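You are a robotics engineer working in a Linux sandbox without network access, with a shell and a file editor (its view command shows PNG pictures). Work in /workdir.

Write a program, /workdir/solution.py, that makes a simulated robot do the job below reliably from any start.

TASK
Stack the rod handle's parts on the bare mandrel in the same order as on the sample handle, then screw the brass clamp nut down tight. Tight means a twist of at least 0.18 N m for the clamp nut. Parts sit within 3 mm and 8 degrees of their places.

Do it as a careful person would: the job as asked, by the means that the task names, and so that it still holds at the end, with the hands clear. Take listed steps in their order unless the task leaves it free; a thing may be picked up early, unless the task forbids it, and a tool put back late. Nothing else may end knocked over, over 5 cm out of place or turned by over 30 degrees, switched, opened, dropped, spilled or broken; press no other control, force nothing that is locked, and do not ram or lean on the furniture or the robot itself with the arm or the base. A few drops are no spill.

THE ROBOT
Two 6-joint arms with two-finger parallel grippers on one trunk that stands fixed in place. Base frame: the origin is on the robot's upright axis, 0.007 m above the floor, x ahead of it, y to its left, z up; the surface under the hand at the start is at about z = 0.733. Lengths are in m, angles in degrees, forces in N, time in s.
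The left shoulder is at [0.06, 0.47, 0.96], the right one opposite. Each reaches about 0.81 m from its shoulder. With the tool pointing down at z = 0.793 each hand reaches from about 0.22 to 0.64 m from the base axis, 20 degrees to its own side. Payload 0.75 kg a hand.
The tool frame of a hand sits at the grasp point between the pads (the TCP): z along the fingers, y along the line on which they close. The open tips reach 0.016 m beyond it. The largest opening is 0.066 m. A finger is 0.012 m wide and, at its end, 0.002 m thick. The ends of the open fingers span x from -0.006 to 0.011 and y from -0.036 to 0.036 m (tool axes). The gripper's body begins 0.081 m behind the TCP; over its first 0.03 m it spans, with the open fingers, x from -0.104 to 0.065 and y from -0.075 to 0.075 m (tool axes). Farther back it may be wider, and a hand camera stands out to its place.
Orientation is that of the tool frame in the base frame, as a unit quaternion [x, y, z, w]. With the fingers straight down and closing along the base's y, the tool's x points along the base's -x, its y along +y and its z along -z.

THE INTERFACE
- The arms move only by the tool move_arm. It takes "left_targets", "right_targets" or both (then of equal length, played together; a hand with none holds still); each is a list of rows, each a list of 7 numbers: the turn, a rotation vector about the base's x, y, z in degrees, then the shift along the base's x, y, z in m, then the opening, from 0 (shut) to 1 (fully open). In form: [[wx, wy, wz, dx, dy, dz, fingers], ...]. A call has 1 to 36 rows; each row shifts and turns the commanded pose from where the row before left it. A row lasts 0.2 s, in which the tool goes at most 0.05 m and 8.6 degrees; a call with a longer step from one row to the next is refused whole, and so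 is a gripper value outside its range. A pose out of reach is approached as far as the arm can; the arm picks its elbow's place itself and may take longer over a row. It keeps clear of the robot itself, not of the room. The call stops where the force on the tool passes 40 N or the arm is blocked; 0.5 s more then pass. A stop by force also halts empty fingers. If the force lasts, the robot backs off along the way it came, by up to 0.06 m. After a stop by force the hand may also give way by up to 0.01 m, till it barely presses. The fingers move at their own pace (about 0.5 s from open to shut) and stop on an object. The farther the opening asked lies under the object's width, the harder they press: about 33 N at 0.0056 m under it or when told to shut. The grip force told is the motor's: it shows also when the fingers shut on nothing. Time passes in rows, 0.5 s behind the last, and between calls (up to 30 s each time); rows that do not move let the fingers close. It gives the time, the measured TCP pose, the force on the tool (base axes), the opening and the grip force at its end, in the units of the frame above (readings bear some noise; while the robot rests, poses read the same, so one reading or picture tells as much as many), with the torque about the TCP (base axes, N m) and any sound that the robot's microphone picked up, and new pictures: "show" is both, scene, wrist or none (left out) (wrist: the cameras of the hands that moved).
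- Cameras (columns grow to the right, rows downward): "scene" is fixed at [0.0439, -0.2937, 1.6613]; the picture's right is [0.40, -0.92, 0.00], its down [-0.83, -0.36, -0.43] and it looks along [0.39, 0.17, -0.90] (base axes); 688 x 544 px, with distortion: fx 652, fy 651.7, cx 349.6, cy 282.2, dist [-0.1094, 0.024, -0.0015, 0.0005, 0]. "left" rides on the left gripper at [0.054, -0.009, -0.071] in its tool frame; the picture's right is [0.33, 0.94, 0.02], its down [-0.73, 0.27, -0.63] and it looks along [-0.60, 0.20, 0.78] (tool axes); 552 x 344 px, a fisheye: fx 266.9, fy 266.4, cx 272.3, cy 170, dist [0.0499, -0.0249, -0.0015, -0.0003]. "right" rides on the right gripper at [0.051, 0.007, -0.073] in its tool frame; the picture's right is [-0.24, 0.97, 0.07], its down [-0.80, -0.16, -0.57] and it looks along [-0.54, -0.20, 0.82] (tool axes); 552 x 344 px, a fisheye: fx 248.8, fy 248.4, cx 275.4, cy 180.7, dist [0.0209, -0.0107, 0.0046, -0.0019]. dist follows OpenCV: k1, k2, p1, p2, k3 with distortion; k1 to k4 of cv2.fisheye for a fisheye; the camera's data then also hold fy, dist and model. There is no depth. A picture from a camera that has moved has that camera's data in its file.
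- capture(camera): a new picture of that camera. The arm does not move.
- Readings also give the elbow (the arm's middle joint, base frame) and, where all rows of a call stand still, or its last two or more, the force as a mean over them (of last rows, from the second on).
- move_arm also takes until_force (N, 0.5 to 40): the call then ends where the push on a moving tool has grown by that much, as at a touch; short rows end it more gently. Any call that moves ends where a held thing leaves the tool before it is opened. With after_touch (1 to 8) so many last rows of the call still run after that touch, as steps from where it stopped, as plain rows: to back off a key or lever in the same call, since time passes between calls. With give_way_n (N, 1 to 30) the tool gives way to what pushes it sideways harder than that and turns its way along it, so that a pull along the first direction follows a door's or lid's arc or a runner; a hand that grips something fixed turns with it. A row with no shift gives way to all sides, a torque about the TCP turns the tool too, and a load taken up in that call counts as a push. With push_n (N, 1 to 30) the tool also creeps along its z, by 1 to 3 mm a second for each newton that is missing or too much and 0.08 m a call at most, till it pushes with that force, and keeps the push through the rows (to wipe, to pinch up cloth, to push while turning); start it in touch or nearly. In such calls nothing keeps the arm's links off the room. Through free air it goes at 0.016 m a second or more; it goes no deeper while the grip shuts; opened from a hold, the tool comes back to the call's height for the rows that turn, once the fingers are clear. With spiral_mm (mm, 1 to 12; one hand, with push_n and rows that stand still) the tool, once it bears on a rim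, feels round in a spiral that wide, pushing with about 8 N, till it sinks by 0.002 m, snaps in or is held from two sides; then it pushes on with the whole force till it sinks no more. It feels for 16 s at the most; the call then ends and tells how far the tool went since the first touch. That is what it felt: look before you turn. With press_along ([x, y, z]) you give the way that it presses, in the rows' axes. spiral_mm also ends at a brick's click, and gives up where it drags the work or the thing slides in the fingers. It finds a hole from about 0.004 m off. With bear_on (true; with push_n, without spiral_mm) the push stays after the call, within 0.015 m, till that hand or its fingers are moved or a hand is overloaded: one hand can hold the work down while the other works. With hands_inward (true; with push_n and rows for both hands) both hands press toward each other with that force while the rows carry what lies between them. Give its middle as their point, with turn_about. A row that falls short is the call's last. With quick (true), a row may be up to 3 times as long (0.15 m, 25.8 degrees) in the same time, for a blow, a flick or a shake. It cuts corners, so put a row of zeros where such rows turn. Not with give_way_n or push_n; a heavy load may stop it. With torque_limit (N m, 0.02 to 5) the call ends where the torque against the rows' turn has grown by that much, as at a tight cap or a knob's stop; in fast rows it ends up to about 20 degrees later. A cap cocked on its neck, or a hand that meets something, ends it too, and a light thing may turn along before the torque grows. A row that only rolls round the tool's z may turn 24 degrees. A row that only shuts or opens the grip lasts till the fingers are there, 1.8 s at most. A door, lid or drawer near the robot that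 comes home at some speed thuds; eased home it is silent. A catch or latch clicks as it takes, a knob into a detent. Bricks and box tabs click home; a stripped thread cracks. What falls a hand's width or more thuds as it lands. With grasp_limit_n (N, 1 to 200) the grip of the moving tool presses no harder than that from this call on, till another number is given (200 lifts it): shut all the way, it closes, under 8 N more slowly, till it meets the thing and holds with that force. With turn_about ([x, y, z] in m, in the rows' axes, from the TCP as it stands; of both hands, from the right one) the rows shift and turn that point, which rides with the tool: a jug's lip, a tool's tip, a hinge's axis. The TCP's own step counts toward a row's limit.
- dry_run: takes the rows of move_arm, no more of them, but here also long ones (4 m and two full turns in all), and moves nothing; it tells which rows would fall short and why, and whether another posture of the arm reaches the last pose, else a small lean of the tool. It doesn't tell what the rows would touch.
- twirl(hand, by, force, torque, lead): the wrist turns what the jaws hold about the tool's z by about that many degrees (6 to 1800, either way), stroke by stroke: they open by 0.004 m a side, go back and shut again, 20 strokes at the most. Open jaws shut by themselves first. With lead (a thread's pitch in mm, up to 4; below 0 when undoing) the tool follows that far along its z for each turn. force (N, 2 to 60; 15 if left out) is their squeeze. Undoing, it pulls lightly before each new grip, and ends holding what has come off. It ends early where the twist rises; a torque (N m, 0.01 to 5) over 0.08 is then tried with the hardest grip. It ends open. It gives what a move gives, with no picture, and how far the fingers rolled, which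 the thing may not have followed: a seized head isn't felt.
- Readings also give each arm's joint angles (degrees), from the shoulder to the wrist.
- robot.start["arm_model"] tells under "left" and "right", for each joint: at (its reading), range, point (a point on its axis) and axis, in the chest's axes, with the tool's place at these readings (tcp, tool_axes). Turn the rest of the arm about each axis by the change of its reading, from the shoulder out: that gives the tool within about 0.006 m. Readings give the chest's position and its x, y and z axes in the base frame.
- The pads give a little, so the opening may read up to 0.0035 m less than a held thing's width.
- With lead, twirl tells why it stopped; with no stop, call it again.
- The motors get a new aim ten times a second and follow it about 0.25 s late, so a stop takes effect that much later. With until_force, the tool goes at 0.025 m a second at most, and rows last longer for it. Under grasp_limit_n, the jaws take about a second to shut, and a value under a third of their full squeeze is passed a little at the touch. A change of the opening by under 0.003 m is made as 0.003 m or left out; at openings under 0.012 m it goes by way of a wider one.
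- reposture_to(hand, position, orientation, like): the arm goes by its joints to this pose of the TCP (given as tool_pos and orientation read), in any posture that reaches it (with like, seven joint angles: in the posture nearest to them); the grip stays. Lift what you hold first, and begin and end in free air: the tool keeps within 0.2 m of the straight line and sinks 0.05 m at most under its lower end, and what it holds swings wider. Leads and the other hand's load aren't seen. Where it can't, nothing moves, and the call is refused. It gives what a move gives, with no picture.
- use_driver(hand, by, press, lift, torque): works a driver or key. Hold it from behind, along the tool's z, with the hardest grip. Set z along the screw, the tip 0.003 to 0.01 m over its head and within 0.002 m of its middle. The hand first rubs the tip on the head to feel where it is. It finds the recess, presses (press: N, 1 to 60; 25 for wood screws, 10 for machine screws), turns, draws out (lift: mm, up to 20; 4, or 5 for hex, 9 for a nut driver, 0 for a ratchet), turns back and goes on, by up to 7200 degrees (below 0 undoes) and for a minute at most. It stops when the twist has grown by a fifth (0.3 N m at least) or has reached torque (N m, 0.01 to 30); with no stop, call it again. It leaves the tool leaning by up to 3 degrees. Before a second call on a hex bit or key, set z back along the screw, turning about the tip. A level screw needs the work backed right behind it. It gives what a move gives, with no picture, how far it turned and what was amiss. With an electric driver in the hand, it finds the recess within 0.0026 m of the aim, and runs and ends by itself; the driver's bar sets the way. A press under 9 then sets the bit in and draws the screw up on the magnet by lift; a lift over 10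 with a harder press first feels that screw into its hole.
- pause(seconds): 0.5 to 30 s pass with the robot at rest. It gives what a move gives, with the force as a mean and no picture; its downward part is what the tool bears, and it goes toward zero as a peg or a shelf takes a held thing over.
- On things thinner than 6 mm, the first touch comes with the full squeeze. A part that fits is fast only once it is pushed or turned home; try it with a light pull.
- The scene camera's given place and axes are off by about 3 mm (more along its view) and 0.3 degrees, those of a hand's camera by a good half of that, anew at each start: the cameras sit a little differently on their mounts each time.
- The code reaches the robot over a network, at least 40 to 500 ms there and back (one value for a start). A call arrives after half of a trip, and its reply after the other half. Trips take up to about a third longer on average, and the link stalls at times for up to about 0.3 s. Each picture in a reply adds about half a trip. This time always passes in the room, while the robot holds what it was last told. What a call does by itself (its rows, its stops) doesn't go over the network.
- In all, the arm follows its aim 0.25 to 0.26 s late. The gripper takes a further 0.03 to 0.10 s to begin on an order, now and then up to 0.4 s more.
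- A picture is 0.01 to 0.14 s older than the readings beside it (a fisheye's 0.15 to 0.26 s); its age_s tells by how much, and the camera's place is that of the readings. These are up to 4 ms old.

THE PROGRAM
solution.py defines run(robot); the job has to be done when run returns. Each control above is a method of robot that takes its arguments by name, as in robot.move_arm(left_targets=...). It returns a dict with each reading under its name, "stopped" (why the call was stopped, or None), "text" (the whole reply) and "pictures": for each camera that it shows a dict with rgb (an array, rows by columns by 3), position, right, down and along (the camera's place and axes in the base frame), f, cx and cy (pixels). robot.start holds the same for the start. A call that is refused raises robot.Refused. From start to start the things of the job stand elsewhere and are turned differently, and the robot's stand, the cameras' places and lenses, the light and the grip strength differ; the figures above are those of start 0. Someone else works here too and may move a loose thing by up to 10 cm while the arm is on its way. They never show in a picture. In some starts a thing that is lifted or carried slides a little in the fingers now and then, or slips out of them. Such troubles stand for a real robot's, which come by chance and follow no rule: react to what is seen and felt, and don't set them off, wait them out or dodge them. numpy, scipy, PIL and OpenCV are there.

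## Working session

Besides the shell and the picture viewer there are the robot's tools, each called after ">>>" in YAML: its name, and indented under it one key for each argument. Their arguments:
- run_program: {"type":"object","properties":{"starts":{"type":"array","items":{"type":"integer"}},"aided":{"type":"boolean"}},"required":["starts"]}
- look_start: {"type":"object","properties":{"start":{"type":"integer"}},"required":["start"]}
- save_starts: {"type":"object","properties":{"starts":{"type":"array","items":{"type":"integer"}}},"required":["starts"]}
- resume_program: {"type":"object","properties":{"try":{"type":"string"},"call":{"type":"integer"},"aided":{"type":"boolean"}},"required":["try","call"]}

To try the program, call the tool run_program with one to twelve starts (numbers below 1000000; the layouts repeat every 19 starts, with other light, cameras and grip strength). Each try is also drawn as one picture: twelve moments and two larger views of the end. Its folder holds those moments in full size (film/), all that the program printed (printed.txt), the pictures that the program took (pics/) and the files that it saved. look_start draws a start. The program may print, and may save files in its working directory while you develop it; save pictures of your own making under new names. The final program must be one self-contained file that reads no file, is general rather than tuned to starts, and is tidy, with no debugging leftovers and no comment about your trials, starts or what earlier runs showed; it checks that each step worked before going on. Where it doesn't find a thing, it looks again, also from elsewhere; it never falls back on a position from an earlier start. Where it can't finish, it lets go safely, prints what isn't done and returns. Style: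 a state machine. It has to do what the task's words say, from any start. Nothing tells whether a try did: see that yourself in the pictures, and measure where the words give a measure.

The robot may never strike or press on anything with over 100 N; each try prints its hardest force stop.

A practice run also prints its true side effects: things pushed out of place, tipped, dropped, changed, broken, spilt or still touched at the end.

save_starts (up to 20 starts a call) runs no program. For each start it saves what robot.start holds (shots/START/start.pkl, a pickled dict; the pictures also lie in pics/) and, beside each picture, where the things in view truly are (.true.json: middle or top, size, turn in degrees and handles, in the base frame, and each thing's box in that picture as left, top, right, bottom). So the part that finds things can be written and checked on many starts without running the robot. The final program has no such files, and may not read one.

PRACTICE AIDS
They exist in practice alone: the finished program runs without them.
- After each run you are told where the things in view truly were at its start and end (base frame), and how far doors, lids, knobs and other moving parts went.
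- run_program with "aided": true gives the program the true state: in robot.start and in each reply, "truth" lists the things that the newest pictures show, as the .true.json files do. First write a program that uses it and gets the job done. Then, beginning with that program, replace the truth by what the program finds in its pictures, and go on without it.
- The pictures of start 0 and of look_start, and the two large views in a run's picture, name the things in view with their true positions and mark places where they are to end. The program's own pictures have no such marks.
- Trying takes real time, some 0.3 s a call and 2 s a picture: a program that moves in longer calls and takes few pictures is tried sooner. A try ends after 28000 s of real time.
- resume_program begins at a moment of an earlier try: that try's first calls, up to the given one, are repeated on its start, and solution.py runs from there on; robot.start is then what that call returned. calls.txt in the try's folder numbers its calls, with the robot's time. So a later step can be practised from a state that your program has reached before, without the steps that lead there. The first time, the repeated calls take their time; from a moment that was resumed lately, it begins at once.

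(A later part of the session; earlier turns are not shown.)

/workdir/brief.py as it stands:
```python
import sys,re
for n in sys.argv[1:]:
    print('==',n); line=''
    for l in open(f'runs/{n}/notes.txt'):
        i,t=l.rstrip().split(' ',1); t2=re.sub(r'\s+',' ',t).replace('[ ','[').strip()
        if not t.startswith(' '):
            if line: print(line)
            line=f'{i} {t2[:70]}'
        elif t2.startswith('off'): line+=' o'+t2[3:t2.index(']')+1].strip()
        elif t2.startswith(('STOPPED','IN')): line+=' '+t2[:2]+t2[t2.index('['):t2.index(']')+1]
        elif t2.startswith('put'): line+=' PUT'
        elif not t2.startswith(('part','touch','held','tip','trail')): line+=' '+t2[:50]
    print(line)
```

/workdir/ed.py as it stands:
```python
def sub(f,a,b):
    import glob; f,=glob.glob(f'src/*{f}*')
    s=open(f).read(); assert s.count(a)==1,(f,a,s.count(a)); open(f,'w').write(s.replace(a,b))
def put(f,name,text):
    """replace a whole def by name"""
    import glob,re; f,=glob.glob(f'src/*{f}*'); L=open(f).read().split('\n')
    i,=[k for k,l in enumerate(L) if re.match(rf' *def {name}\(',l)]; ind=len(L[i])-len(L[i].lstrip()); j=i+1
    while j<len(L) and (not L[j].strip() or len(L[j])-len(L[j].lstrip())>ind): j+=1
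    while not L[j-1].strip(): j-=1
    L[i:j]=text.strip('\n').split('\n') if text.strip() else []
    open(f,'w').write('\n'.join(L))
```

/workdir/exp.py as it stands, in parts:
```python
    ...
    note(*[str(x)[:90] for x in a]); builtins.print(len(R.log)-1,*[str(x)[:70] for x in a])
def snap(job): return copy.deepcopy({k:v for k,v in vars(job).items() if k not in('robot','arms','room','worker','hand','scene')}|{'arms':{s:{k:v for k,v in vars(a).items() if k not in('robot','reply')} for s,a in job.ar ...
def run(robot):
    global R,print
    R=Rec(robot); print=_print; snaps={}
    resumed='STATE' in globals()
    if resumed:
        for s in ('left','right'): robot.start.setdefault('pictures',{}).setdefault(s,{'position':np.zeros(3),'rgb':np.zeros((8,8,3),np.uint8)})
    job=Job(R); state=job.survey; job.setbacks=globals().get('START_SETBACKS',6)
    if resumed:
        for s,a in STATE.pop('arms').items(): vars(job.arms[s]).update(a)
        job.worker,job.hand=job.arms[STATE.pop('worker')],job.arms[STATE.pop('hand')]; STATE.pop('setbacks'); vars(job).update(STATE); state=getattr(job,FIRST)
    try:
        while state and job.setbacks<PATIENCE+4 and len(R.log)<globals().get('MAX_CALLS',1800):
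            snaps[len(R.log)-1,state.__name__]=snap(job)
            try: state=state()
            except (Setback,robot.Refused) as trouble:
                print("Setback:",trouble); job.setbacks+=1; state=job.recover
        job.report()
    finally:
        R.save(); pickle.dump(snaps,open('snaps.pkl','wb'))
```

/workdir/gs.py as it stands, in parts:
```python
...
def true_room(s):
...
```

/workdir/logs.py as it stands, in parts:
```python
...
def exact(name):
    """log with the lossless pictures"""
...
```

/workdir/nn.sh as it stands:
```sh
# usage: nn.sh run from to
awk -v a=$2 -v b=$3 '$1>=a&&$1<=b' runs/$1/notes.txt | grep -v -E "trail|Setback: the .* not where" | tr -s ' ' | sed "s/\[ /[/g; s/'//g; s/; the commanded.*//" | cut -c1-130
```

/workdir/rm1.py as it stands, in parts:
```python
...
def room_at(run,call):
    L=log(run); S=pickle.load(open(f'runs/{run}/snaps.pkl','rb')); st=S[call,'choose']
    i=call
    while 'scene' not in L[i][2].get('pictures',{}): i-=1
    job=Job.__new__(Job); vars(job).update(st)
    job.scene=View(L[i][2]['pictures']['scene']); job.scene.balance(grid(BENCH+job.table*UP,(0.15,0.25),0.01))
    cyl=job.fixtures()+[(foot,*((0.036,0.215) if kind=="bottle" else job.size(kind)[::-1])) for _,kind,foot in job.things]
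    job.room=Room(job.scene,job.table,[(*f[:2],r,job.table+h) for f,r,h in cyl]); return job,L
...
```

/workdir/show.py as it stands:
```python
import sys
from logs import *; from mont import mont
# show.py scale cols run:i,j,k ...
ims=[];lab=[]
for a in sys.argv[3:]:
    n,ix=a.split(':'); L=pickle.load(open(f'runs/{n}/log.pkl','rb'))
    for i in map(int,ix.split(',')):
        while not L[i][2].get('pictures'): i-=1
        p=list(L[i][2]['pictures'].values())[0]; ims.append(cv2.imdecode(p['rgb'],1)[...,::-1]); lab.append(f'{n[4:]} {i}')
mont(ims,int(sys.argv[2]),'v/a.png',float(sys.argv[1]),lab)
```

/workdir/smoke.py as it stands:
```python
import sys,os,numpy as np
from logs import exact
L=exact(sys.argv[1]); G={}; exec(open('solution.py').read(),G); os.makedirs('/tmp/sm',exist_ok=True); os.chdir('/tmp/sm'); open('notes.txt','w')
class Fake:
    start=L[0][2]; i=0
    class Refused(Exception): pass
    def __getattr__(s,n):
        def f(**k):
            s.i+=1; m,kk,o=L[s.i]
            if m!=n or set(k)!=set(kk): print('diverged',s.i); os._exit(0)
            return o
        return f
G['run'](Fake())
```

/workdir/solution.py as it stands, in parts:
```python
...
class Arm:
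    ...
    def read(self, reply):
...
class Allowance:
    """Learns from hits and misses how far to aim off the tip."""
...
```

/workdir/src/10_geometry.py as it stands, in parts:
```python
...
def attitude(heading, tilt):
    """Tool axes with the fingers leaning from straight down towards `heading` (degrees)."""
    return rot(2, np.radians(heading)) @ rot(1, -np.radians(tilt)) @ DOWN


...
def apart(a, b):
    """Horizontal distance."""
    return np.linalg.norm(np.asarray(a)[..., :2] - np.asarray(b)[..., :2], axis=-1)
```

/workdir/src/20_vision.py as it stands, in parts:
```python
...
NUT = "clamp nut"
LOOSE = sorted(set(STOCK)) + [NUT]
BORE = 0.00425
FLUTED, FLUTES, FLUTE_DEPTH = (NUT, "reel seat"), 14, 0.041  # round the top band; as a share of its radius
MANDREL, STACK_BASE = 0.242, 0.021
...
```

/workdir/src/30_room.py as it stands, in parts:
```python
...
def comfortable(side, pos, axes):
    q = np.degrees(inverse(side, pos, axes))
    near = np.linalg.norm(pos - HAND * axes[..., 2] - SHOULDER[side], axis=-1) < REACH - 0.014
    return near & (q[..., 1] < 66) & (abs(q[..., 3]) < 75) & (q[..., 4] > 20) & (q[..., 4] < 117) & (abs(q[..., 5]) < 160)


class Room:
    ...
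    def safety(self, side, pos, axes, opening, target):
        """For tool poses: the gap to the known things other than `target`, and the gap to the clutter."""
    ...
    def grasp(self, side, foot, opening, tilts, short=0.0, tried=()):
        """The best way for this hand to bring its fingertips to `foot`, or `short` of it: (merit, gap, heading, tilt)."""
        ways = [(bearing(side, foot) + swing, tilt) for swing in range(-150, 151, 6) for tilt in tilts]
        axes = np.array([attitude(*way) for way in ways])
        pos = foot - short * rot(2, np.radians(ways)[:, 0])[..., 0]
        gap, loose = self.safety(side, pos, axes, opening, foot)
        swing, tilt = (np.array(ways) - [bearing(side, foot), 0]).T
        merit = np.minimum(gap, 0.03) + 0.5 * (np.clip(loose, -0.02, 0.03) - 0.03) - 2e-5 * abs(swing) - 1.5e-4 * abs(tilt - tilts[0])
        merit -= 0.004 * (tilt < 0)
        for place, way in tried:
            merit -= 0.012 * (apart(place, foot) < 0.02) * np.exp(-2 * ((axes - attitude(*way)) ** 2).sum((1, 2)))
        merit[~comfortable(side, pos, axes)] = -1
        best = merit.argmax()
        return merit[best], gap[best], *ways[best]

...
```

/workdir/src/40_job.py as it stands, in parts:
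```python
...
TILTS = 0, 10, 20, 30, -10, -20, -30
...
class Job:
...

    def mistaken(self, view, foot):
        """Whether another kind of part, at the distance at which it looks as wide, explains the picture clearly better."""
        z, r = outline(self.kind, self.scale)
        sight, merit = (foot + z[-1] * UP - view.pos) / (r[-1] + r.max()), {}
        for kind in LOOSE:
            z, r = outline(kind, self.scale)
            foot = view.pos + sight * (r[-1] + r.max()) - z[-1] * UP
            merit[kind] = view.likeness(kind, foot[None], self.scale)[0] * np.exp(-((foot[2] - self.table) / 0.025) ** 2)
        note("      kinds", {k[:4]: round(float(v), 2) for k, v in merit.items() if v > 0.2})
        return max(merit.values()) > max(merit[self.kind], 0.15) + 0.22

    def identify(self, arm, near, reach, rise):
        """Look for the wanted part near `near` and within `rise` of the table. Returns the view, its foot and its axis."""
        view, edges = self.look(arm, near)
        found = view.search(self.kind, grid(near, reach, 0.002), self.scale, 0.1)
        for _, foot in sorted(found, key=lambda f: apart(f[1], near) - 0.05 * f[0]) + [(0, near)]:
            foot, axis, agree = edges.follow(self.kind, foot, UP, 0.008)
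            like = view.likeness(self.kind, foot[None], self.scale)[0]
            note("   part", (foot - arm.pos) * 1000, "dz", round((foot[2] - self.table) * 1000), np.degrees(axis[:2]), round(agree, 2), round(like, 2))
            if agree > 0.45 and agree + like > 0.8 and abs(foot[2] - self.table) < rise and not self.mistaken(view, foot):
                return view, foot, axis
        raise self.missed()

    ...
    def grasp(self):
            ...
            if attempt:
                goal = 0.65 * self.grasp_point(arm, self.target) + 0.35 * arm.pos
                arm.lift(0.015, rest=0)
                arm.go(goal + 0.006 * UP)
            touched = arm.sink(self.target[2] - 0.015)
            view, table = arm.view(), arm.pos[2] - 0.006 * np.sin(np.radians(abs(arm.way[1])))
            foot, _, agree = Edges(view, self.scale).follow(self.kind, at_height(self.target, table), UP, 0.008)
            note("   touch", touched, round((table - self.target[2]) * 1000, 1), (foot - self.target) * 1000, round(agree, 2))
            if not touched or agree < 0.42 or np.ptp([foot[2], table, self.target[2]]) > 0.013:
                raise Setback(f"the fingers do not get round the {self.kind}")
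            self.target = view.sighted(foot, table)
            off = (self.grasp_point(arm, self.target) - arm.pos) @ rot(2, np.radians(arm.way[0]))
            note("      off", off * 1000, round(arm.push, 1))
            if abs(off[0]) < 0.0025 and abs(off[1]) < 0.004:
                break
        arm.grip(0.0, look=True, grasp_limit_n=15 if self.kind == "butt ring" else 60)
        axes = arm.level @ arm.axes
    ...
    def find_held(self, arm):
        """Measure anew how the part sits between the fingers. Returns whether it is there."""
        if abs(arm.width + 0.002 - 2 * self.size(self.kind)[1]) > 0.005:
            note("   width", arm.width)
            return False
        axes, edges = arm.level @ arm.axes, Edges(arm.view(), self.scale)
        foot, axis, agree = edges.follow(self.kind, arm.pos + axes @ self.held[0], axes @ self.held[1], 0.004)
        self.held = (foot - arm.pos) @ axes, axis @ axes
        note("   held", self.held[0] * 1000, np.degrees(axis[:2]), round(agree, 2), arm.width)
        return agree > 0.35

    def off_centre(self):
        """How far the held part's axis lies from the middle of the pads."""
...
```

>>> run_program:
  starts: [13,14,27,23,17,18]
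  aided: true

```text
start 13: the program crashed; ended at 1673 s after 891 calls; force stops 1, the hardest at 40 N; side effects: none; picture: runs/035_start13/film.png
truly, at the start (base frame, m): mandrel stand middle [0.35, 0.106, 0.843], turned -54.0 degrees; butt ring middle [0.228, 0.08, 0.737], turned -133.0 degrees; trim ring middle [0.339, -0.199, 0.735], turned -74.0 degrees; long cork grip middle [0.284, -0.107, 0.753], turned -114.0 degrees; burl ring middle [0.312, -0.047, 0.736], turned 144.0 degrees; trim ring middle [0.221, 0.232, 0.735], turned 158.0 degrees; rod reel seat middle [0.264, -0.042, 0.759], turned 62.0 degrees; trim ring middle [0.408, -0.054, 0.735], turned -96.0 degrees; short cork grip middle [0.444, 0.216, 0.743], turned -16.0 degrees; burl ring middle [0.293, 0.267, 0.736], turned -173.0 degrees; winding check middle [0.222, -0.061, 0.735], turned -95.0 degrees; clamp nut middle [0.332, -0.136, 0.738], turned -39.0 degrees; lid middle [0.524, 0.121, 0.941], turned -28.0 degrees; sample rod handle middle [0.374, 0.231, 0.845], turned -100.0 degrees; spooler plug middle [0.548, 0.208, 0.793], turned -91.0 degrees; water bottle middle [0.524, 0.121, 0.837], turned -28.0 degrees
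truly, at the end (base frame, m): mandrel stand middle [0.346, 0.107, 0.843], turned -62.0 degrees; butt ring middle [0.346, 0.108, 0.758], turned 158.0 degrees; trim ring middle [0.346, 0.108, 0.768], turned -91.0 degrees; long cork grip middle [0.346, 0.107, 0.794], turned 109.0 degrees; burl ring middle [0.346, 0.107, 0.822], turned 118.0 degrees; trim ring middle [0.347, 0.108, 0.831], turned -167.0 degrees; rod reel seat middle [0.347, 0.107, 0.863], turned 53.0 degrees; trim ring middle [0.347, 0.107, 0.894], turned -76.0 degrees; short cork grip middle [0.347, 0.107, 0.91], turned -95.0 degrees; burl ring middle [0.347, 0.107, 0.927], turned -166.0 degrees; winding check middle [0.347, 0.107, 0.938], turned -151.0 degrees; clamp nut middle [0.346, 0.107, 0.949], turned 172.0 degrees; take-up spool middle [0.499, -0.559, 0.815], turned -21.0 degrees; motor shaft middle [0.516, -0.515, 0.815], turned to -0.0 degrees (shut 0.0, open 360.0); line guide middle [0.588, -0.528, 0.832], slid to 0.0 (shut -0.05, open 0.036); sample rod handle middle [0.374, 0.231, 0.845], turned -100.0 degrees
truly, parts that move: power switch turns from -12 (shut) to 12 (open) degrees: 12 at the start, 12 to 12 on the way, 12 at the end; motor shaft turns from 0 (shut) to 360 (open) degrees: -0 at the start, -0 to -0 on the way, -0 at the end; line guide slides from -50 (shut) to 36 (open) mm: 0 at the start, 0 to 0 on the way, 0 at the end
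315 Setback: stopped in row 1 (left hand): the force on the tool passed its limit a
889 tighten [0.0, 0.15, 0.2, 0.22, 0.27, 0.3, 0.26] -16.9
891 Done: the handle is stacked and the nut is tight.
Traceback (most recent call last):
  File "solution.py", line 1545, in run
    R.save(); pickle.dump(snaps,open('snaps.pkl','wb'))
              ~~~~~~~~~~~^^^^^^^^^^^^^^^^^^^^^^^^^^^^^^
_pickle.PicklingError: Can't pickle <class '<run_path>.Allowance'>: import of module '<run_path>' failed

start 14: the program crashed; ended at 361 s after 100 calls; force stops 0; side effects: none; picture: runs/035_start14/film.png
truly, at the start (base frame, m): mandrel stand middle [0.372, 0.097, 0.856], turned -68.0 degrees; butt ring middle [0.49, 0.124, 0.748], turned -50.0 degrees; trim ring middle [0.328, 0.195, 0.745], turned 110.0 degrees; long cork grip middle [0.336, -0.102, 0.764], turned -143.0 degrees; burl ring middle [0.383, -0.061, 0.747], turned -5.0 degrees; trim ring middle [0.39, -0.18, 0.745], turned 51.0 degrees; rod reel seat middle [0.257, -0.074, 0.77], turned -174.0 degrees; trim ring middle [0.341, -0.248, 0.745], turned -143.0 degrees; short cork grip middle [0.358, -0.011, 0.754], turned -43.0 degrees; burl ring middle [0.284, -0.021, 0.747], turned -102.0 degrees; winding check middle [0.292, 0.166, 0.746], turned -174.0 degrees; clamp nut middle [0.423, -0.01, 0.749], turned 143.0 degrees; lid middle [0.492, 0.039, 0.951], turned -75.0 degrees; water bottle middle [0.492, 0.039, 0.848], turned -75.0 degrees; soaking tub middle [0.547, -0.093, 0.779], turned -88.0 degrees; sample rod handle middle [0.4, 0.201, 0.858], turned -88.0 degrees
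truly, at the end (base frame, m): mandrel stand middle [0.372, 0.097, 0.856], turned -68.0 degrees; butt ring middle [0.49, 0.124, 0.748], turned -50.0 degrees; trim ring middle [0.328, 0.195, 0.745], turned 110.0 degrees; long cork grip middle [0.336, -0.102, 0.764], turned -143.0 degrees; burl ring middle [0.383, -0.061, 0.747], turned -5.0 degrees; trim ring middle [0.39, -0.18, 0.745], turned 51.0 degrees; rod reel seat middle [0.257, -0.074, 0.77], turned -174.0 degrees; trim ring middle [0.341, -0.248, 0.745], turned -143.0 degrees; short cork grip middle [0.358, -0.011, 0.754], turned -43.0 degrees; burl ring middle [0.284, -0.021, 0.747], turned -102.0 degrees; winding check middle [0.292, 0.166, 0.746], turned -174.0 degrees; clamp nut middle [0.423, -0.01, 0.749], turned 143.0 degrees; take-up spool middle [0.55, -0.611, 0.825], turned -18.0 degrees; motor shaft middle [0.564, -0.567, 0.825], turned to -0.0 degrees (shut 0.0, open 360.0)
truly, parts that move: power switch turns from -12 (shut) to 12 (open) degrees: 12 at the start, 12 to 12 on the way, 12 at the end; motor shaft turns from 0 (shut) to 360 (open) degrees: -0 at the start, -0 to -0 on the way, -0 at the end; speed dial turns from 0 (shut) to 240 (open) degrees: 0 at the start, 0 to 0 on the way, 0 at the end; drag knob turns from 0 (shut) to 240 (open) degrees: 120 at the start, 120 to 120 on the way, 120 at the end; jog button slides from 0 (shut) to 4 (open) mm: -0 at the start, -0 to -0 on the way, -0 at the end
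20 Setback: the butt ring is not where it was
29 Setback: the butt ring is not where it was
38 Setback: the butt ring cannot be reached safely
51 Setback: the butt ring is not in sight
55 Setback: the butt ring is not where it was
63 Setback: the butt ring is not where it was
69 Setback: the butt ring is not where it was
75 Setback: the butt ring is not where it was
80 Setback: the butt ring cannot be reached safely
85 Setback: the butt ring is not where it was
90 Setback: the butt ring is not where it was
97 Setback: the butt ring is not where it was
100 Not done: still to be put on the mandrel: butt ring, blue ring, blue ring, red ring, burl ring, burl ring, long 
100 Not done: the nut is not tight.
Traceback (most recent call last):
  File "solution.py", line 1545, in run
    R.save(); pickle.dump(snaps,open('snaps.pkl','wb'))
              ~~~~~~~~~~~^^^^^^^^^^^^^^^^^^^^^^^^^^^^^^
_pickle.PicklingError: Can't pickle <class '<run_path>.Allowance'>: import of module '<run_path>' failed

start 27: the program crashed; ended at 1872 s after 1011 calls; force stops 0; side effects: none; picture: runs/035_start27/film.png
truly, at the start (base frame, m): mandrel stand middle [0.395, 0.076, 0.85], turned 86.0 degrees; butt ring middle [0.476, -0.077, 0.744], turned 31.0 degrees; trim ring middle [0.314, 0.173, 0.741], turned -132.0 degrees; long cork grip middle [0.324, -0.087, 0.76], turned 26.0 degrees; burl ring middle [0.394, -0.083, 0.743], turned 105.0 degrees; trim ring middle [0.455, -0.21, 0.741], turned 130.0 degrees; rod reel seat middle [0.455, 0.022, 0.766], turned 110.0 degrees; trim ring middle [0.412, -0.107, 0.741], turned 105.0 degrees; short cork grip middle [0.289, 0.217, 0.75], turned -99.0 degrees; burl ring middle [0.295, -0.055, 0.743], turned -173.0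 degrees; winding check middle [0.279, 0.123, 0.742], turned -84.0 degrees; clamp nut middle [0.285, 0.02, 0.745], turned 179.0 degrees; lid middle [0.51, 0.066, 0.948], turned -77.0 degrees; sample rod handle middle [0.449, 0.203, 0.852], turned -104.0 degrees; water bottle middle [0.51, 0.066, 0.844], turned -77.0 degrees; soaking tub middle [0.573, -0.095, 0.774], turned -89.0 degrees
truly, at the end (base frame, m): mandrel stand middle [0.392, 0.081, 0.85], turned 73.0 degrees; butt ring middle [0.392, 0.081, 0.765], turned -169.0 degrees; trim ring middle [0.392, 0.081, 0.775], turned 83.0 degrees; long cork grip middle [0.391, 0.081, 0.801], turned 52.0 degrees; burl ring middle [0.392, 0.081, 0.934], turned -178.0 degrees; trim ring middle [0.391, 0.081, 0.838], turned -153.0 degrees; rod reel seat middle [0.392, 0.081, 0.87], turned 173.0 degrees; trim ring middle [0.392, 0.081, 0.901], turned 83.0 degrees; short cork grip middle [0.392, 0.081, 0.917], turned -76.0 degrees; burl ring middle [0.391, 0.081, 0.829], turned -167.0 degrees; winding check middle [0.392, 0.081, 0.945], turned -176.0 degrees; clamp nut middle [0.392, 0.081, 0.956], turned -112.0 degrees; take-up spool middle [0.568, -0.613, 0.822], turned -19.0 degrees; motor shaft middle [0.583, -0.569, 0.822], turned to -0.0 degrees (shut 0.0, open 360.0)
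truly, parts that move: power switch turns from -12 (shut) to 12 (open) degrees: 12 at the start, 12 to 12 on the way, 12 at the end; jog button slides from 0 (shut) to 4 (open) mm: -0 at the start, -0 to -0 on the way, -0 at the end; run switch turns from -22 (shut) to 22 (open) degrees: -22 at the start, -22 to -22 on the way, -22 at the end; speed dial turns from 0 (shut) to 240 (open) degrees: 0 at the start, 0 to 0 on the way, 0 at the end; motor shaft turns from 0 (shut) to 360 (open) degrees: -0 at the start, -0 to -0 on the way, -0 at the end
141 Setback: the stand is not where it was
1009 tighten [0.0, 0.16, 0.17, 0.17, 0.15, 0.22, 0.21, 0.22, 0.21, 0.25, 0.28, 0.31] -11.9
1011 Done: the handle is stacked and the nut is tight.
Traceback (most recent call last):
  File "solution.py", line 1545, in run
    R.save(); pickle.dump(snaps,open('snaps.pkl','wb'))
              ~~~~~~~~~~~^^^^^^^^^^^^^^^^^^^^^^^^^^^^^^
_pickle.PicklingError: Can't pickle <class '<run_path>.Allowance'>: import of module '<run_path>' failed

start 23: the program crashed; ended at 2385 s after 1229 calls; force stops 0; side effects: none; picture: runs/035_start23/film.png
truly, at the start (base frame, m): mandrel stand middle [0.321, 0.133, 0.849], turned -163.0 degrees; butt ring middle [0.367, -0.038, 0.743], turned 4.0 degrees; trim ring middle [0.244, 0.255, 0.74], turned 103.0 degrees; long cork grip middle [0.437, 0.059, 0.759], turned 63.0 degrees; burl ring middle [0.31, -0.035, 0.742], turned -64.0 degrees; trim ring middle [0.334, -0.11, 0.74], turned -47.0 degrees; rod reel seat middle [0.306, 0.031, 0.764], turned -164.0 degrees; trim ring middle [0.38, 0.271, 0.74], turned -34.0 degrees; short cork grip middle [0.339, 0.219, 0.748], turned -36.0 degrees; burl ring middle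 [0.454, 0.146, 0.742], turned 162.0 degrees; winding check middle [0.379, -0.113, 0.741], turned 34.0 degrees; clamp nut middle [0.372, 0.021, 0.743], turned 152.0 degrees; lid middle [0.521, 0.168, 0.946], turned -21.0 degrees; sample rod handle middle [0.456, 0.266, 0.85], turned -87.0 degrees; water bottle middle [0.521, 0.168, 0.843], turned -21.0 degrees; soaking tub middle [0.566, 0.006, 0.774], turned -85.0 degrees
truly, at the end (base frame, m): mandrel stand middle [0.31, 0.14, 0.849], turned 154.0 degrees; butt ring middle [0.31, 0.14, 0.763], turned -58.0 degrees; trim ring middle [0.31, 0.14, 0.774], turned -157.0 degrees; long cork grip middle [0.31, 0.14, 0.8], turned -67.0 degrees; burl ring middle [0.31, 0.14, 0.827], turned -104.0 degrees; trim ring middle [0.31, 0.14, 0.837], turned -42.0 degrees; rod reel seat middle [0.31, 0.14, 0.868], turned -61.0 degrees; trim ring middle [0.31, 0.141, 0.9], turned 23.0 degrees; short cork grip middle [0.31, 0.141, 0.916], turned -178.0 degrees; burl ring middle [0.31, 0.141, 0.933], turned 112.0 degrees; winding check middle [0.31, 0.141, 0.943], turned 8.0 degrees; clamp nut middle [0.31, 0.14, 0.955], turned 82.0 degrees; take-up spool middle [0.593, -0.511, 0.82], turned -15.0 degrees; sample rod handle middle [0.456, 0.266, 0.85], turned -87.0 degrees
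truly, parts that move: power switch turns from -12 (shut) to 12 (open) degrees: 12 at the start, 12 to 12 on the way, 12 at the end; speed dial turns from 0 (shut) to 240 (open) degrees: 0 at the start, 0 to 0 on the way, 0 at the end
398 Setback: the stand is not where it was
611 Setback: the reel seat does not go on
1227 tighten [0.0, 0.17, 0.18, 0.22, 0.25, 0.26, 0.26, 0.33] -11.5
1229 Done: the handle is stacked and the nut is tight.
Traceback (most recent call last):
  File "solution.py", line 1545, in run
    R.save(); pickle.dump(snaps,open('snaps.pkl','wb'))
              ~~~~~~~~~~~^^^^^^^^^^^^^^^^^^^^^^^^^^^^^^
_pickle.PicklingError: Can't pickle <class '<run_path>.Allowance'>: import of module '<run_path>' failed

start 17: the program crashed; ended at 2502 s after 1489 calls; force stops 0; side effects: none; picture: runs/035_start17/film.png
truly, at the start (base frame, m): mandrel stand middle [0.45, -0.062, 0.853], turned -11.0 degrees; butt ring middle [0.264, -0.241, 0.747], turned 17.0 degrees; trim ring middle [0.385, 0.153, 0.744], turned -124.0 degrees; long cork grip middle [0.337, -0.201, 0.763], turned -30.0 degrees; burl ring middle [0.415, -0.294, 0.746], turned -147.0 degrees; trim ring middle [0.279, -0.133, 0.744], turned 10.0 degrees; rod reel seat middle [0.411, -0.18, 0.768], turned -21.0 degrees; trim ring middle [0.317, -0.021, 0.744], turned 135.0 degrees; short cork grip middle [0.364, 0.063, 0.753], turned 72.0 degrees; burl ring middle [0.265, 0.026, 0.746], turned -37.0 degrees; winding check middle [0.439, -0.239, 0.745], turned 74.0 degrees; clamp nut middle [0.31, -0.081, 0.748], turned 48.0 degrees; sample rod handle middle [0.478, 0.125, 0.854], turned -77.0 degrees; lid middle [0.589, -0.014, 0.951], turned -84.0 degrees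; water bottle middle [0.589, -0.014, 0.847], turned -84.0 degrees; spooler plug middle [0.599, 0.073, 0.802], turned -89.0 degrees
truly, at the end (base frame, m): mandrel stand middle [0.45, -0.05, 0.853], turned -57.0 degrees; butt ring middle [0.45, -0.05, 0.767], turned -159.0 degrees; trim ring middle [0.45, -0.05, 0.904], turned -115.0 degrees; long cork grip middle [0.45, -0.05, 0.804], turned -91.0 degrees; burl ring middle [0.45, -0.05, 0.831], turned -170.0 degrees; trim ring middle [0.451, -0.05, 0.841], turned 79.0 degrees; rod reel seat middle [0.451, -0.05, 0.872], turned -42.0 degrees; trim ring middle [0.451, -0.05, 0.778], turned -62.0 degrees; short cork grip middle [0.45, -0.05, 0.919], turned -33.0 degrees; burl ring middle [0.45, -0.05, 0.937], turned 106.0 degrees; winding check middle [0.451, -0.05, 0.947], turned 53.0 degrees; clamp nut middle [0.45, -0.05, 0.959], turned 147.0 degrees; motor shaft middle [0.594, -0.651, 0.825], turned to -0.0 degrees (shut 0.0, open 360.0); take-up spool middle [0.578, -0.695, 0.825], turned -19.0 degrees
truly, parts that move: power switch turns from -12 (shut) to 12 (open) degrees: 12 at the start, 12 to 12 on the way, 12 at the end; jog button slides from 0 (shut) to 4 (open) mm: -0 at the start, -0 to -0 on the way, -0 at the end; speed dial turns from 0 (shut) to 240 (open) degrees: 0 at the start, 0 to 0 on the way, 0 at the end; drag knob turns from 0 (shut) to 240 (open) degrees: 120 at the start, 120 to 120 on the way, 120 at the end; motor shaft turns from 0 (shut) to 360 (open) degrees: -0 at the start, -0 to -0 on the way, -0 at the end
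102 Setback: the butt ring does not go on
400 Setback: the red ring does not go on
486 Setback: the red ring sits askew in the fingers
870 Setback: the winding check sits askew in the fingers
935 Setback: the winding check sits askew in the fingers
994 Setback: the winding check sits askew in the fingers
1380 tighten [0.0, 0.03, 0.1, 0.13, 0.11, 0.14, 0.19, 0.19, 0.16, 0.25, 0.22, 0.18, 0.16, 0.13, 0.11, 0.16, 0.1] -13.8
1423 tighten [0.0, 0.21, 0.22, 0.22, 0.21, 0.19, 0.17, 0.13, 0.08, 0.08, 0.13, 0.14, 0.2, 0.06, 0.11, 0.06, 0.11] -13.7
1459 tighten [0.0, 0.16, 0.18, 0.11, 0.22, 0.16, 0.15, 0.08, 0.21, 0.21, 0.14, 0.02, 0.02, 0.17, 0.07, 0.21, 0.25] -13.7
1487 tighten [0.0, 0.19, 0.18, 0.2, 0.15, 0.13, 0.11, 0.07, 0.11, 0.21, 0.19, 0.1, 0.16, 0.17, 0.12, 0.09, 0.18] -13.7
1489 Done: the handle is stacked and the nut is tight.
Traceback (most recent call last):
  File "solution.py", line 1545, in run
    R.save(); pickle.dump(snaps,open('snaps.pkl','wb'))
              ~~~~~~~~~~~^^^^^^^^^^^^^^^^^^^^^^^^^^^^^^
_pickle.PicklingError: Can't pickle <class '<run_path>.Allowance'>: import of module '<run_path>' failed

start 18: the program crashed; ended at 1517 s after 840 calls; force stops 0; side effects: none; picture: runs/035_start18/film.png
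truly, at the start (base frame, m): mandrel stand middle [0.38, 0.075, 0.852], turned -116.0 degrees; butt ring middle [0.306, -0.086, 0.738], turned -161.0 degrees; trim ring middle [0.269, 0.238, 0.735], turned -49.0 degrees; long cork grip middle [0.301, -0.14, 0.755], turned 99.0 degrees; burl ring middle [0.227, 0.044, 0.737], turned 156.0 degrees; trim ring middle [0.283, 0.045, 0.735], turned -6.0 degrees; rod reel seat middle [0.242, -0.18, 0.761], turned 62.0 degrees; trim ring middle [0.364, -0.17, 0.735], turned 7.0 degrees; short cork grip middle [0.344, 0.19, 0.744], turned -102.0 degrees; burl ring middle [0.362, -0.042, 0.737], turned 88.0 degrees; winding check middle [0.41, -0.047, 0.736], turned -140.0 degrees; clamp nut middle [0.286, 0.128, 0.738], turned -49.0 degrees; lid middle [0.499, 0.041, 0.941], turned -94.0 degrees; sample rod handle middle [0.425, 0.187, 0.853], turned -94.0 degrees; water bottle middle [0.499, 0.041, 0.837], turned -94.0 degrees; spooler plug middle [0.572, 0.135, 0.793], turned -96.0 degrees
truly, at the end (base frame, m): mandrel stand middle [0.381, 0.074, 0.852], turned -121.0 degrees; butt ring middle [0.381, 0.074, 0.76], turned 159.0 degrees; trim ring middle [0.381, 0.074, 0.771], turned -128.0 degrees; long cork grip middle [0.381, 0.074, 0.799], turned 48.0 degrees; burl ring middle [0.381, 0.074, 0.942], turned 159.0 degrees; trim ring middle [0.381, 0.074, 0.839], turned -23.0 degrees; rod reel seat middle [0.381, 0.074, 0.873], turned 48.0 degrees; trim ring middle [0.381, 0.074, 0.907], turned 48.0 degrees; short cork grip middle [0.381, 0.074, 0.924], turned -20.0 degrees; burl ring middle [0.381, 0.074, 0.829], turned -87.0 degrees; winding check middle [0.381, 0.074, 0.953], turned -98.0 degrees; clamp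 nut middle [0.381, 0.074, 0.966], turned 116.0 degrees; take-up spool middle [0.456, -0.624, 0.815], turned -26.0 degrees; motor shaft middle [0.477, -0.582, 0.815], turned to -0.0 degrees (shut 0.0, open 360.0); power switch middle [0.53, -0.443, 0.833], turned to 12.0 degrees (shut -12.0, open 12.0); line guide middle [0.548, -0.601, 0.832], slid to 0.0 (shut -0.05, open 0.036)
truly, parts that move: power switch turns from -12 (shut) to 12 (open) degrees: 12 at the start, 12 to 12 on the way, 12 at the end; jog button slides from 0 (shut) to 4 (open) mm: -0 at the start, -0 to -0 on the way, -0 at the end; speed dial turns from 0 (shut) to 240 (open) degrees: 0 at the start, 0 to 0 on the way, 0 at the end; motor shaft turns from 0 (shut) to 360 (open) degrees: -0 at the start, -0 to -0 on the way, -0 at the end; line guide slides from -50 (shut) to 36 (open) mm: 0 at the start, 0 to 0 on the way, 0 at the end; drag knob turns from 0 (shut) to 240 (open) degrees: 120 at the start, 120 to 120 on the way, 120 at the end
838 tighten [0.0, 0.17, 0.2, 0.25, 0.25, 0.28, 0.22, 0.16, 0.2, 0.29, 0.36] -14.0
840 Done: the handle is stacked and the nut is tight.
Traceback (most recent call last):
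  File "solution.py", line 1545, in run
    R.save(); pickle.dump(snaps,open('snaps.pkl','wb'))
              ~~~~~~~~~~~^^^^^^^^^^^^^^^^^^^^^^^^^^^^^^
_pickle.PicklingError: Can't pickle <class '<run_path>.Allowance'>: import of module '<run_path>' failed
```

```bash
cd /workdir && python - <<'E'
s=open('exp.py').read()
s=s.replace("'worker','hand','scene')}|{","'worker','hand','scene','allowance')}|{'belief':job.allowance.belief if hasattr(job,'allowance') else None,")
s=s.replace("vars(job).update(STATE);","vars(job).update(STATE); job.allowance=Allowance(); job.allowance.belief=STATE['belief'];")
open('exp.py','w').write(s)
open('resnap.py','w').write('''import sys,os,numpy as np
from logs import exact
run=sys.argv[1]; L=exact(run); G={}; src=open(f'runs/{run}/solution.py').read(); exec(src[:src.index('import pickle, time')]+open('dev.py').read()+open('exp.py').read(),G)
os.chdir(f'runs/{run}'); G['note']=lambda *a,**k:None; G['Rec'].save=lambda s:None; G['_print']=lambda *a:None
class Fake:
    start=L[0][2]; i=0
    class Refused(Exception): pass
    def __getattr__(s,n):
        def f(**k):
            s.i+=1; m,kk,o=L[s.i]; assert m==n and set(k)==set(kk),s.i
            return o
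        return f
G['run'](Fake())
''')
E
export OMP_NUM_THREADS=1; ( (for s in 14 17 27; do python resnap.py 035_start$s; done) & (for s in 23 13 18; do python resnap.py 035_start$s; done) ) > v/resnap.txt 2>&1 &
sed -i "s/'tip','trail'/'tip','trail','kinds','nut','top','bear','sync'/; s/    if not t.startswith(' '):/    if t.startswith('centre'): continue\n        if not t.startswith(' '):/" brief.py; python brief.py 035_start17 | cut -c1-420 | grep -v tighten
```

```text
== 035_start17
6 tip [453.7 -62.7 961. ] scale 0.923 table 0.7376 [2.2 1.4 0. ] [46. 8.
9 rehearse [453.7 -62.3 961. ] rod [-0.6 0.7 223.3] stray [0. -0.2 0. ]
12 sample [468. 124. 737.6] 0.03 0.54 True
13 sample [470. 126. 737.6] 0.03 0.57 True
15 butt ring right [407. -177.2] [-110. 8.] 0.022 0.031 o[-8.3 2.3 -0.8] o[-1.9 -1.1 -0.8] SLID [-5.1 -5.1 8.1] ST[-0.5 8. -5.1] SLID [-0.3 2.9 -1. ] ST[-0.4 1. 2.3] SLID [-0.3 -3. 2.4] ST[0.9 -0.7 -1.4] ST[1.5 2.1 -0.4] ST[-0.3 -1.2 -0.4] ST[0.4 1.2 -0.3] ST[1.9 0.2 -0.3] ST[-1.2 0.5 -0.5] ST[0.9 -1.5 -0.5] ST[3.5 -0.1 -0.4]
102 Setback: the butt ring does not go on PUT
125 tip [454.2 -61.9 960.6] scale 0.923 table 0.7372 [2.4 1.5 0. ] [46. 9.
128 rehearse [454.3 -61.7 960.6] rod [-0. 0.2 223.5] stray [-0.3 -0.3 -0. 
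130 butt ring right [264.7 -242.6] [180. 9.] 0.003 0.018 o[-0.1 -0.3 -0.9] ST[-0.7 5.2 4.3] ST[0.9 0.3 -0.2] IN[-0.4 -0.5 -10.5]
169 blue ring right [316.6 -22.2] [198. 9.] 0.027 0.03 o[-2.6 -0.2 -0.9] o[0.6 -0.2 -0.9] IN[0. -0.9 -8.7]
210 long cork right [336.9 -203. ] [50. 9.] 0.021 0.042 o[-0.5 -0.4 -0.9] IN[-0.7 -1.1 -14.1]
239 burl ring right [414.9 -296.2] [26. 9.] 0.03 0.045 o[-3.5 -0.4 -0.9] o[0.6 1.3 -0.9] ST[-0.2 -0.8 0.9] ST[-0.5 -1.5 0.6] IN[-1.2 0.1 -9.5]
286 red ring right [278.7 -134.7] [159. 9.] 0.02 0.022 o[-3.1 -0.8 -0.9] o[0.2 0.6 -0.9] ST[-1.1 0.2 -0.1] ST[-1. 0.9 -0.4] ST[-2.2 -1.1 -0.3] ST[0.8 -0.7 -6. ] ST[0.3 -1. -1.3] ST[1.3 -0.2 -1.2] ST[0.8 -0.8 -1.3] ST[0.4 0.3 -1.2] ST[-0.4 -1.1 -0.2] ST[0.3 1. -0.2]
400 Setback: the red ring does not go on PUT
423 tip [453.8 -62.2 961.4] scale 0.923 table 0.7379 [2.4 1.6 0. ] [46. 9.
426 rehearse [452.3 -63. 961.4] rod [-0.2 0.3 223.5] stray [1.6 0.7 0. ]
428 red ring right [326.7 -23.3] [197. 9.] 0.027 0.034 o[-4.1 0.5 -0.9] o[-1.4 -2.2 -0.9] ST[-0.2 7.2 3.7] ST[-0. -0. -0.2] ST[2.8 -0.1 -2.1]
486 Setback: the red ring sits askew in the fingers PUT
502 red ring right [406.6 -180.3] [136. 9.] 0.026 0.042 o[-0.7 0.3 -0.9] ST[1.1 0.8 -0.3] ST[-0. -1.7 -0.3] ST[-0.2 1.1 -0.2] ST[1.2 -0.9 -0.3] ST[-1.4 -0.9 0. ] ST[1.3 1.6 -0.4] ST[-1.4 -0.5 -0.4] ST[1.7 -1.3 -0.3] IN[-1.4 0.5 -11.1]
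604 reel seat right [347.2 -131.1] [68. 9.] 0.021 0.032 o[-2.8 1.1 -0.9] o[-0.5 1. -0.9] ST[-1.2 0.7 0.6] IN[-3.4 0.6 -14.1]
650 blue ring left [383.8 151.5] [39. 10.] 0.024 0.028 o[-4.8 0. -1. ] o[-1.1 -3.4 -1. ] PUT
691 blue ring right [326.9 -26.8] [191. 9.] 0.027 0.03 o[-0.7 3.6 -0.9] ST[-4. 1.1 2.6] IN[-3. 0.4 -8. ]
731 short cork right [363.4 60.1] [66. 9.] 0.018 0.035 o[-1.1 3.3 -0.9] IN[-3.1 0.4 -12.8]
761 burl ring right [264.4 23.7] [218. 9.] 0.019 0.024 o[-4.8 -1.4 -0.9] o[2.9 0.8 -0.9] o[-3.6 -0.2 -0.9] o[0.1 -1.6 -0.9] ST[-3.5 0.4 0.7] IN[-2.4 0.7 -10.4]
845 winding check right [438. -240.] [31. 9.] 0.03 0.096 o[-2.3 -1.3 -0.9] ST[-1.7 0.2 -5.1]
870 Setback: the winding check sits askew in the fingers PUT
889 winding check right [346.9 -144.2] [73. 9.] 0.03 0.034 o[0.4 1.3 -0.9] ST[-1.6 0.6 -0.3] ST[-3.4 -0. 0.9] ST[-1.5 0.3 -6.5]
935 Setback: the winding check sits askew in the fingers PUT
955 winding check right [308.4 -0.8] [152. 9.] 0.028 0.035 o[0.8 1. -0.9] ST[-0.7 0.1 -1.4] ST[-2.2 -1.2 0. ]
994 Setback: the winding check sits askew in the fingers PUT
1013 winding check right [350. -140.] [73. 9.] 0.03 0.03 o[-3.3 1.7 -0.9] o[1.2 -0.6 -0.9] ST[-2.1 1.4 0.7] IN[-3. 0.4 -8.5]
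1059 clamp nut right [309.5 -82.9] [147. 9.] 0.028 0.05 o[-3.7 1.6 -0.9] o[0.6 1.4 -0.9] ST[-3.7 0.9 -0.3] ST[-1.2 0.4 -5. ]
1108 hub [-0.2 -2.4 -4.7] -0.0015780361589088185
1350 hub [-0.7 -2.8 -4.7] -0.0015780361589088185
1489 Done: the handle is stacked and the nut is tight.
```

```bash
cd /workdir && sh nn.sh 035_start17 15 48 | head -24; python show.py 0.8 3 035_start17:16,17,20,26,30,32
```

```text
15 butt ring right [407. -177.2] [-110. 8.] 0.022 0.031
16 part [-3.8 -13.5 -101.4] dz 21 [0.3 0.7] 0.78 0.92
16 kinds {butt: 0.47, reel: 0.75}
16 part [-3.6 -12. -154.8] dz -33 [0.2 -0.3] 0.5 0.14
16 part [-3.2 -12.4 -136.6] dz -15 [0. -1.2] 0.47 0.37
16 kinds {butt: 0.26}
17 part [0.6 2. -36.5] dz -11 [0.4 0.6] 0.43 0.4
17 part [0.9 2. -32.4] dz -7 [0.1 -0.8] 0.46 0.4
17 kinds {butt: 0.37}
21 touch True 10.6 [0.7 1.3 2.1] 0.42
21 off [-8.3 2.3 -0.8] 9.7
29 touch True 0.3 [-3.7 -4.2 -6.1] 0.42
29 off [-1.9 -1.1 -0.8] 7.1
30 held [-6.3 -7. 17.1] [-0.7 -0. ] 0.35 0.0233
32 held [-11.4 -12.1 25.2] [-3.1 -2.1] 0.41 0.0233
32 SLID [-5.1 -5.1 8.1]
32 tip [-1. -1.1 0. ] [0. 0. 0.] False 0.76
39 STOPPED [-0.5 8. -5.1] drop 0.0
40 held [-11.7 -9.2 24.2] [-2. -3.8] 0.44 0.0233
40 SLID [-0.3 2.9 -1. ]
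40 tip [0.9 1.3 0. ] [0. -0. -0.] False 0.72
45 STOPPED [-0.4 1. 2.3] drop -5.1
46 held [-12. -12.1 26.6] [-3.1 -2.6] 0.45 0.0233
46 SLID [-0.3 -3. 2.4]
```

View /workdir/v/a.png

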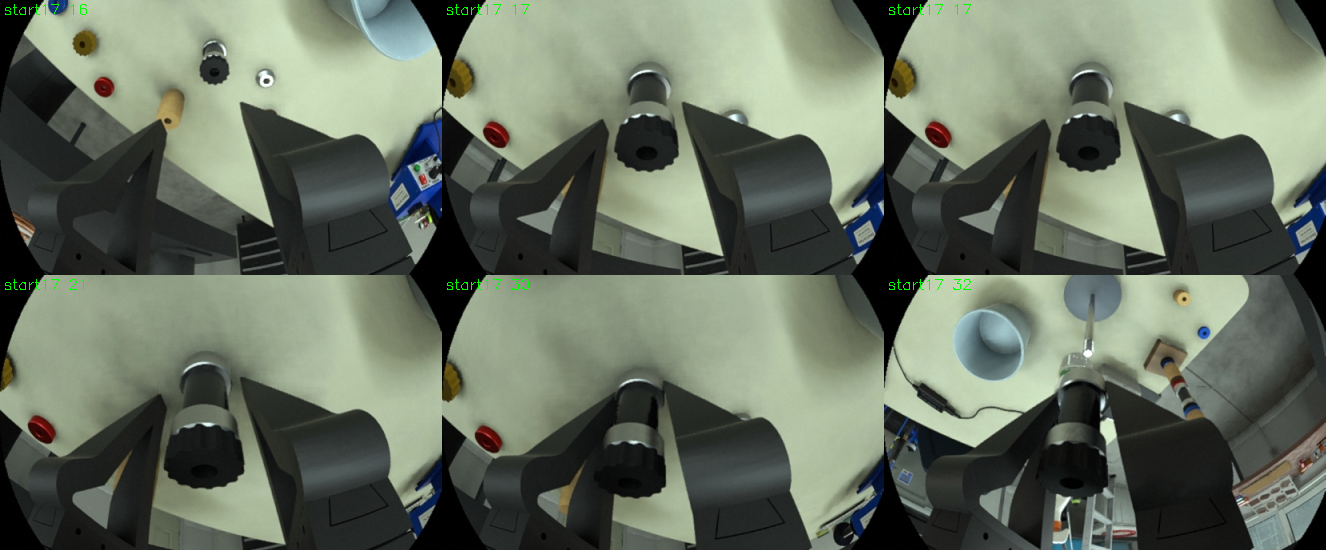

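```bash
cd /workdir && cat > sc1.py <<'E'
import re,glob,collections,sys,numpy as np
D=collections.defaultdict(list)
for f in sorted(sum([glob.glob(f'/workdir/runs/{p}_*/notes.txt') for p in sys.argv[1:]],[])):
    cur=[];kind=None;lastpart=None
    for l in open(f):
        m=re.match(r'(\d+) (\w+ \w+) (left|right) ',l); w=l.split()
        if m: cur=[];kind=m[2];n=0
        elif '   part' in l: lastpart=float(w[-2]),float(w[-1])
        elif '  kinds' in l: cur=[c for c in cur if c[2][1]!=w[0]]+[('id',lastpart[0],(f[14:25],w[0])),('idsum',round(sum(lastpart),2),(f[14:25],w[0]))]
        elif '  touch' in l: cur.append(('touch',float(w[-1]),(f[14:25],w[0])))
        elif '  held' in l: cur.append(('held',float(w[-2]),(f[14:25],w[0])))
        elif 'Setback' in l: cur=[]
        elif '  top ' in l or 'put down' in l:
            for k,v,at in cur: D[k].append((v,kind[:4],at[0][1:3]+'_'+at[0][9:].strip('/')+':'+at[1]))
            cur=[]
for k,v in D.items(): print(k,len(v),*[f'{a}{b}@{c}' for a,b,c in sorted(v)[:9]],'1%:',sorted(v)[len(v)//50][0])
E
python sc1.py 034 035; cat v/resnap.txt; python brief.py 035_start14 | cut -c1-120 | head -24
```

```text
id 532 0.53clam@35_13:693 0.56clam@34_6:779 0.58wind@34_15:409 0.6wind@34_17:414 0.61clam@34_6:740 0.63wind@34_15:410 0.64reel@35_23:643 0.65wind@35_23:898 0.66clam@34_8:929 1%: 0.66
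idsum 532 0.82wind@34_15:409 0.98wind@34_15:410 0.99reel@35_18:351 1.01wind@34_9:743 1.04wind@34_12:820 1.06shor@34_15:268 1.07reel@35_18:350 1.08wind@34_9:598 1.12wind@34_11:651 1%: 1.19
touch 330 0.43reel@35_18:359 0.51wind@35_23:923 0.54wind@35_23:910 0.56reel@35_27:493 0.57reel@34_9:330 0.58reel@35_27:510 0.61reel@34_16:309 0.61wind@34_9:751 0.62long@34_16:127 1%: 0.61
held 750 0.43reel@34_6:427 0.43reel@35_18:360 0.45wind@35_23:975 0.48reel@34_16:310 0.49reel@34_6:425 0.51wind@35_23:924 0.54reel@34_9:380 0.54wind@35_23:963 0.55reel@34_8:480 1%: 0.61
== 035_start14
4 search 0.3 0.0 []
9 tip [377.1 108.2 974.6] scale 0.954 table 0.7437 [-4.8 1.1 -0. ] [-49.
12 rehearse [377.6 106.5 974.6] rod [0.3 -2. 230.9] stray [0.8 -0.5 -0. ]
15 sample [393.5 199.8 738. ] 0.03 0.54 True
16 sample [395.5 197.8 738. ] 0.03 0.55 True
18 butt ring right [259.2 -77.9] [165. 10.] 0.009 0.024
20 Setback: the butt ring is not where it was
25 search 0.3 0.0 [(0.45, array([492. , 118.6]))]
26 search 0.3 -0.2 [(0.69, array([256.8, -46. ]))]
26 butt ring left [256.8 -46. ] [-123. 20.] -0.0 0.017
29 Setback: the butt ring is not where it was
34 search 0.3 0.0 [(0.42, array([492.1, 118.9]))]
35 search 0.3 -0.2 [(0.41, array([492.1, 118.9]))]
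36 search 0.48 -0.15 [(0.4, array([492.1, 118.9]))]
38 search 0.3 0.2 [(0.59, array([492.1, 118.9]))]
38 butt ring left [492.1 118.9] [-33. 0.] -0.014 -0.017
38 Setback: the butt ring cannot be reached safely
42 search 0.48 0.15 [(0.32, array([550.2, 171.4]))]
43 search 0.3 0.2 [(0.34, array([191. , 184.7]))]
45 search 0.3 0.0 [(0.33, array([191. , 184.7]))]
46 search 0.48 -0.15 [(0.32, array([191. , 184.7]))]
48 search 0.4 0.38 [(0.33, array([599.5, 562.9]))]
50 search 0.3 -0.2 [(0.32, array([187.6, -163.6]))]
```

```bash
cd /workdir && python - <<'E'
from ed import *
sub('room','merit = np.minimum(gap, 0.03) +','merit = np.minimum(gap, 0.03) + np.minimum(gap, 0) +')
sub('vision','''BORE = 0.00425
''','''SHINY = NUT, "reel seat", "winding check"
BORE = 0.00425
''')
sub('job','''    def mistaken(self''','''    def convincing(self, agree):
        """Whether this share of fitting edges is enough for the wanted part."""
        return agree > (0.38 if self.kind in SHINY else 0.52)

    def mistaken(self''')
sub('job','if agree > 0.45 and agree + like > 0.8','if self.convincing(agree - 0.07) and agree + like > 0.8')
sub('job','not touched or agree < 0.42 or','not (touched and self.convincing(agree)) or')
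sub('job','''        return agree > 0.35

    def off''','''        return self.convincing(agree)

    def off''')
E
cat > t33.py <<'E'
from gs import *; from rm1 import room_at
job,L=room_at('035_start14',38); r,parts=true_room(14); r.posts[(apart(r.posts,[.372,.097])<0.005)&(r.posts[:,2]<0.02),2]=0.004
foot=np.array([.492,.119,job.table]); side='left'
print(job.room.grasp(side,foot,0.044,TILTS)); print(np.round(job.room.posts[job.room.posts[:,3]>0.82]*1000).tolist())
H=range(-130,30,10); print('    ',' '.join(f'{h:7d}' for h in H))
for tilt in (10,15,20,25,30,35,40):
    axes=np.array([attitude(h,tilt) for h in H]); pos=foot+0*axes[:,0]
    g,l=job.room.safety(side,pos,axes,0.044,foot); c=comfortable(side,pos,axes); f=np.array([.49,.124,r.table]); t=r.safety(side,f+0*pos,axes,0.044,f)[0]
    print(f'{tilt:4d}',' '.join(f'{a*1000:3.0f}/{b*1000:<3.0f}' if k else '   .   ' for a,b,k in zip(g,t,c)))
E
OMP_NUM_THREADS=1 python t33.py; cat v/resnap.txt
```

```text
Traceback (most recent call last):
  File "/workdir/t33.py", line 2, in <module>
    job,L=room_at('035_start14',38); r,parts=true_room(14); r.posts[(apart(r.posts,[.372,.097])<0.005)&(r.posts[:,2]<0.02),2]=0.004
          ~~~~~~~^^^^^^^^^^^^^^^^^^
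  File "/workdir/rm1.py", line 6, in room_at
    L=log(run); S=pickle.load(open(f'runs/{run}/snaps.pkl','rb')); st=S[call,'choose']
                  ~~~~~~~~~~~^^^^^^^^^^^^^^^^^^^^^^^^^^^^^^^^^^^^
EOFError: Ran out of input
```

```bash
cd /workdir && ps aux | grep resnap | head -4 | cut -c1-150; ls -la runs/035_*/snaps.pkl; sleep 120; ls -la runs/035_*/snaps.pkl; cat v/resnap.txt
```

```text
agent     9296  0.0  0.0   4320  2664 ?        S    18:04   0:00 grep resnap
-rw-r--r-- 1 agent agent       0 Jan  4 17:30 runs/035_start13/snaps.pkl
-rw-r--r-- 1 agent agent 1268431 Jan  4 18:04 runs/035_start14/snaps.pkl
-rw-r--r-- 1 agent agent       0 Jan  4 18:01 runs/035_start17/snaps.pkl
-rw-r--r-- 1 agent agent       0 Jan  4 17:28 runs/035_start18/snaps.pkl
-rw-r--r-- 1 agent agent 1845392 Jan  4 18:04 runs/035_start23/snaps.pkl
-rw-r--r-- 1 agent agent       0 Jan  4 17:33 runs/035_start27/snaps.pkl
-rw-r--r-- 1 agent agent 1536014 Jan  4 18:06 runs/035_start13/snaps.pkl
-rw-r--r-- 1 agent agent 1268431 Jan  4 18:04 runs/035_start14/snaps.pkl
-rw-r--r-- 1 agent agent 1608284 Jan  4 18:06 runs/035_start17/snaps.pkl
-rw-r--r-- 1 agent agent       0 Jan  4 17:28 runs/035_start18/snaps.pkl
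-rw-r--r-- 1 agent agent 1845392 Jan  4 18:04 runs/035_start23/snaps.pkl
-rw-r--r-- 1 agent agent       0 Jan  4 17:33 runs/035_start27/snaps.pkl
```

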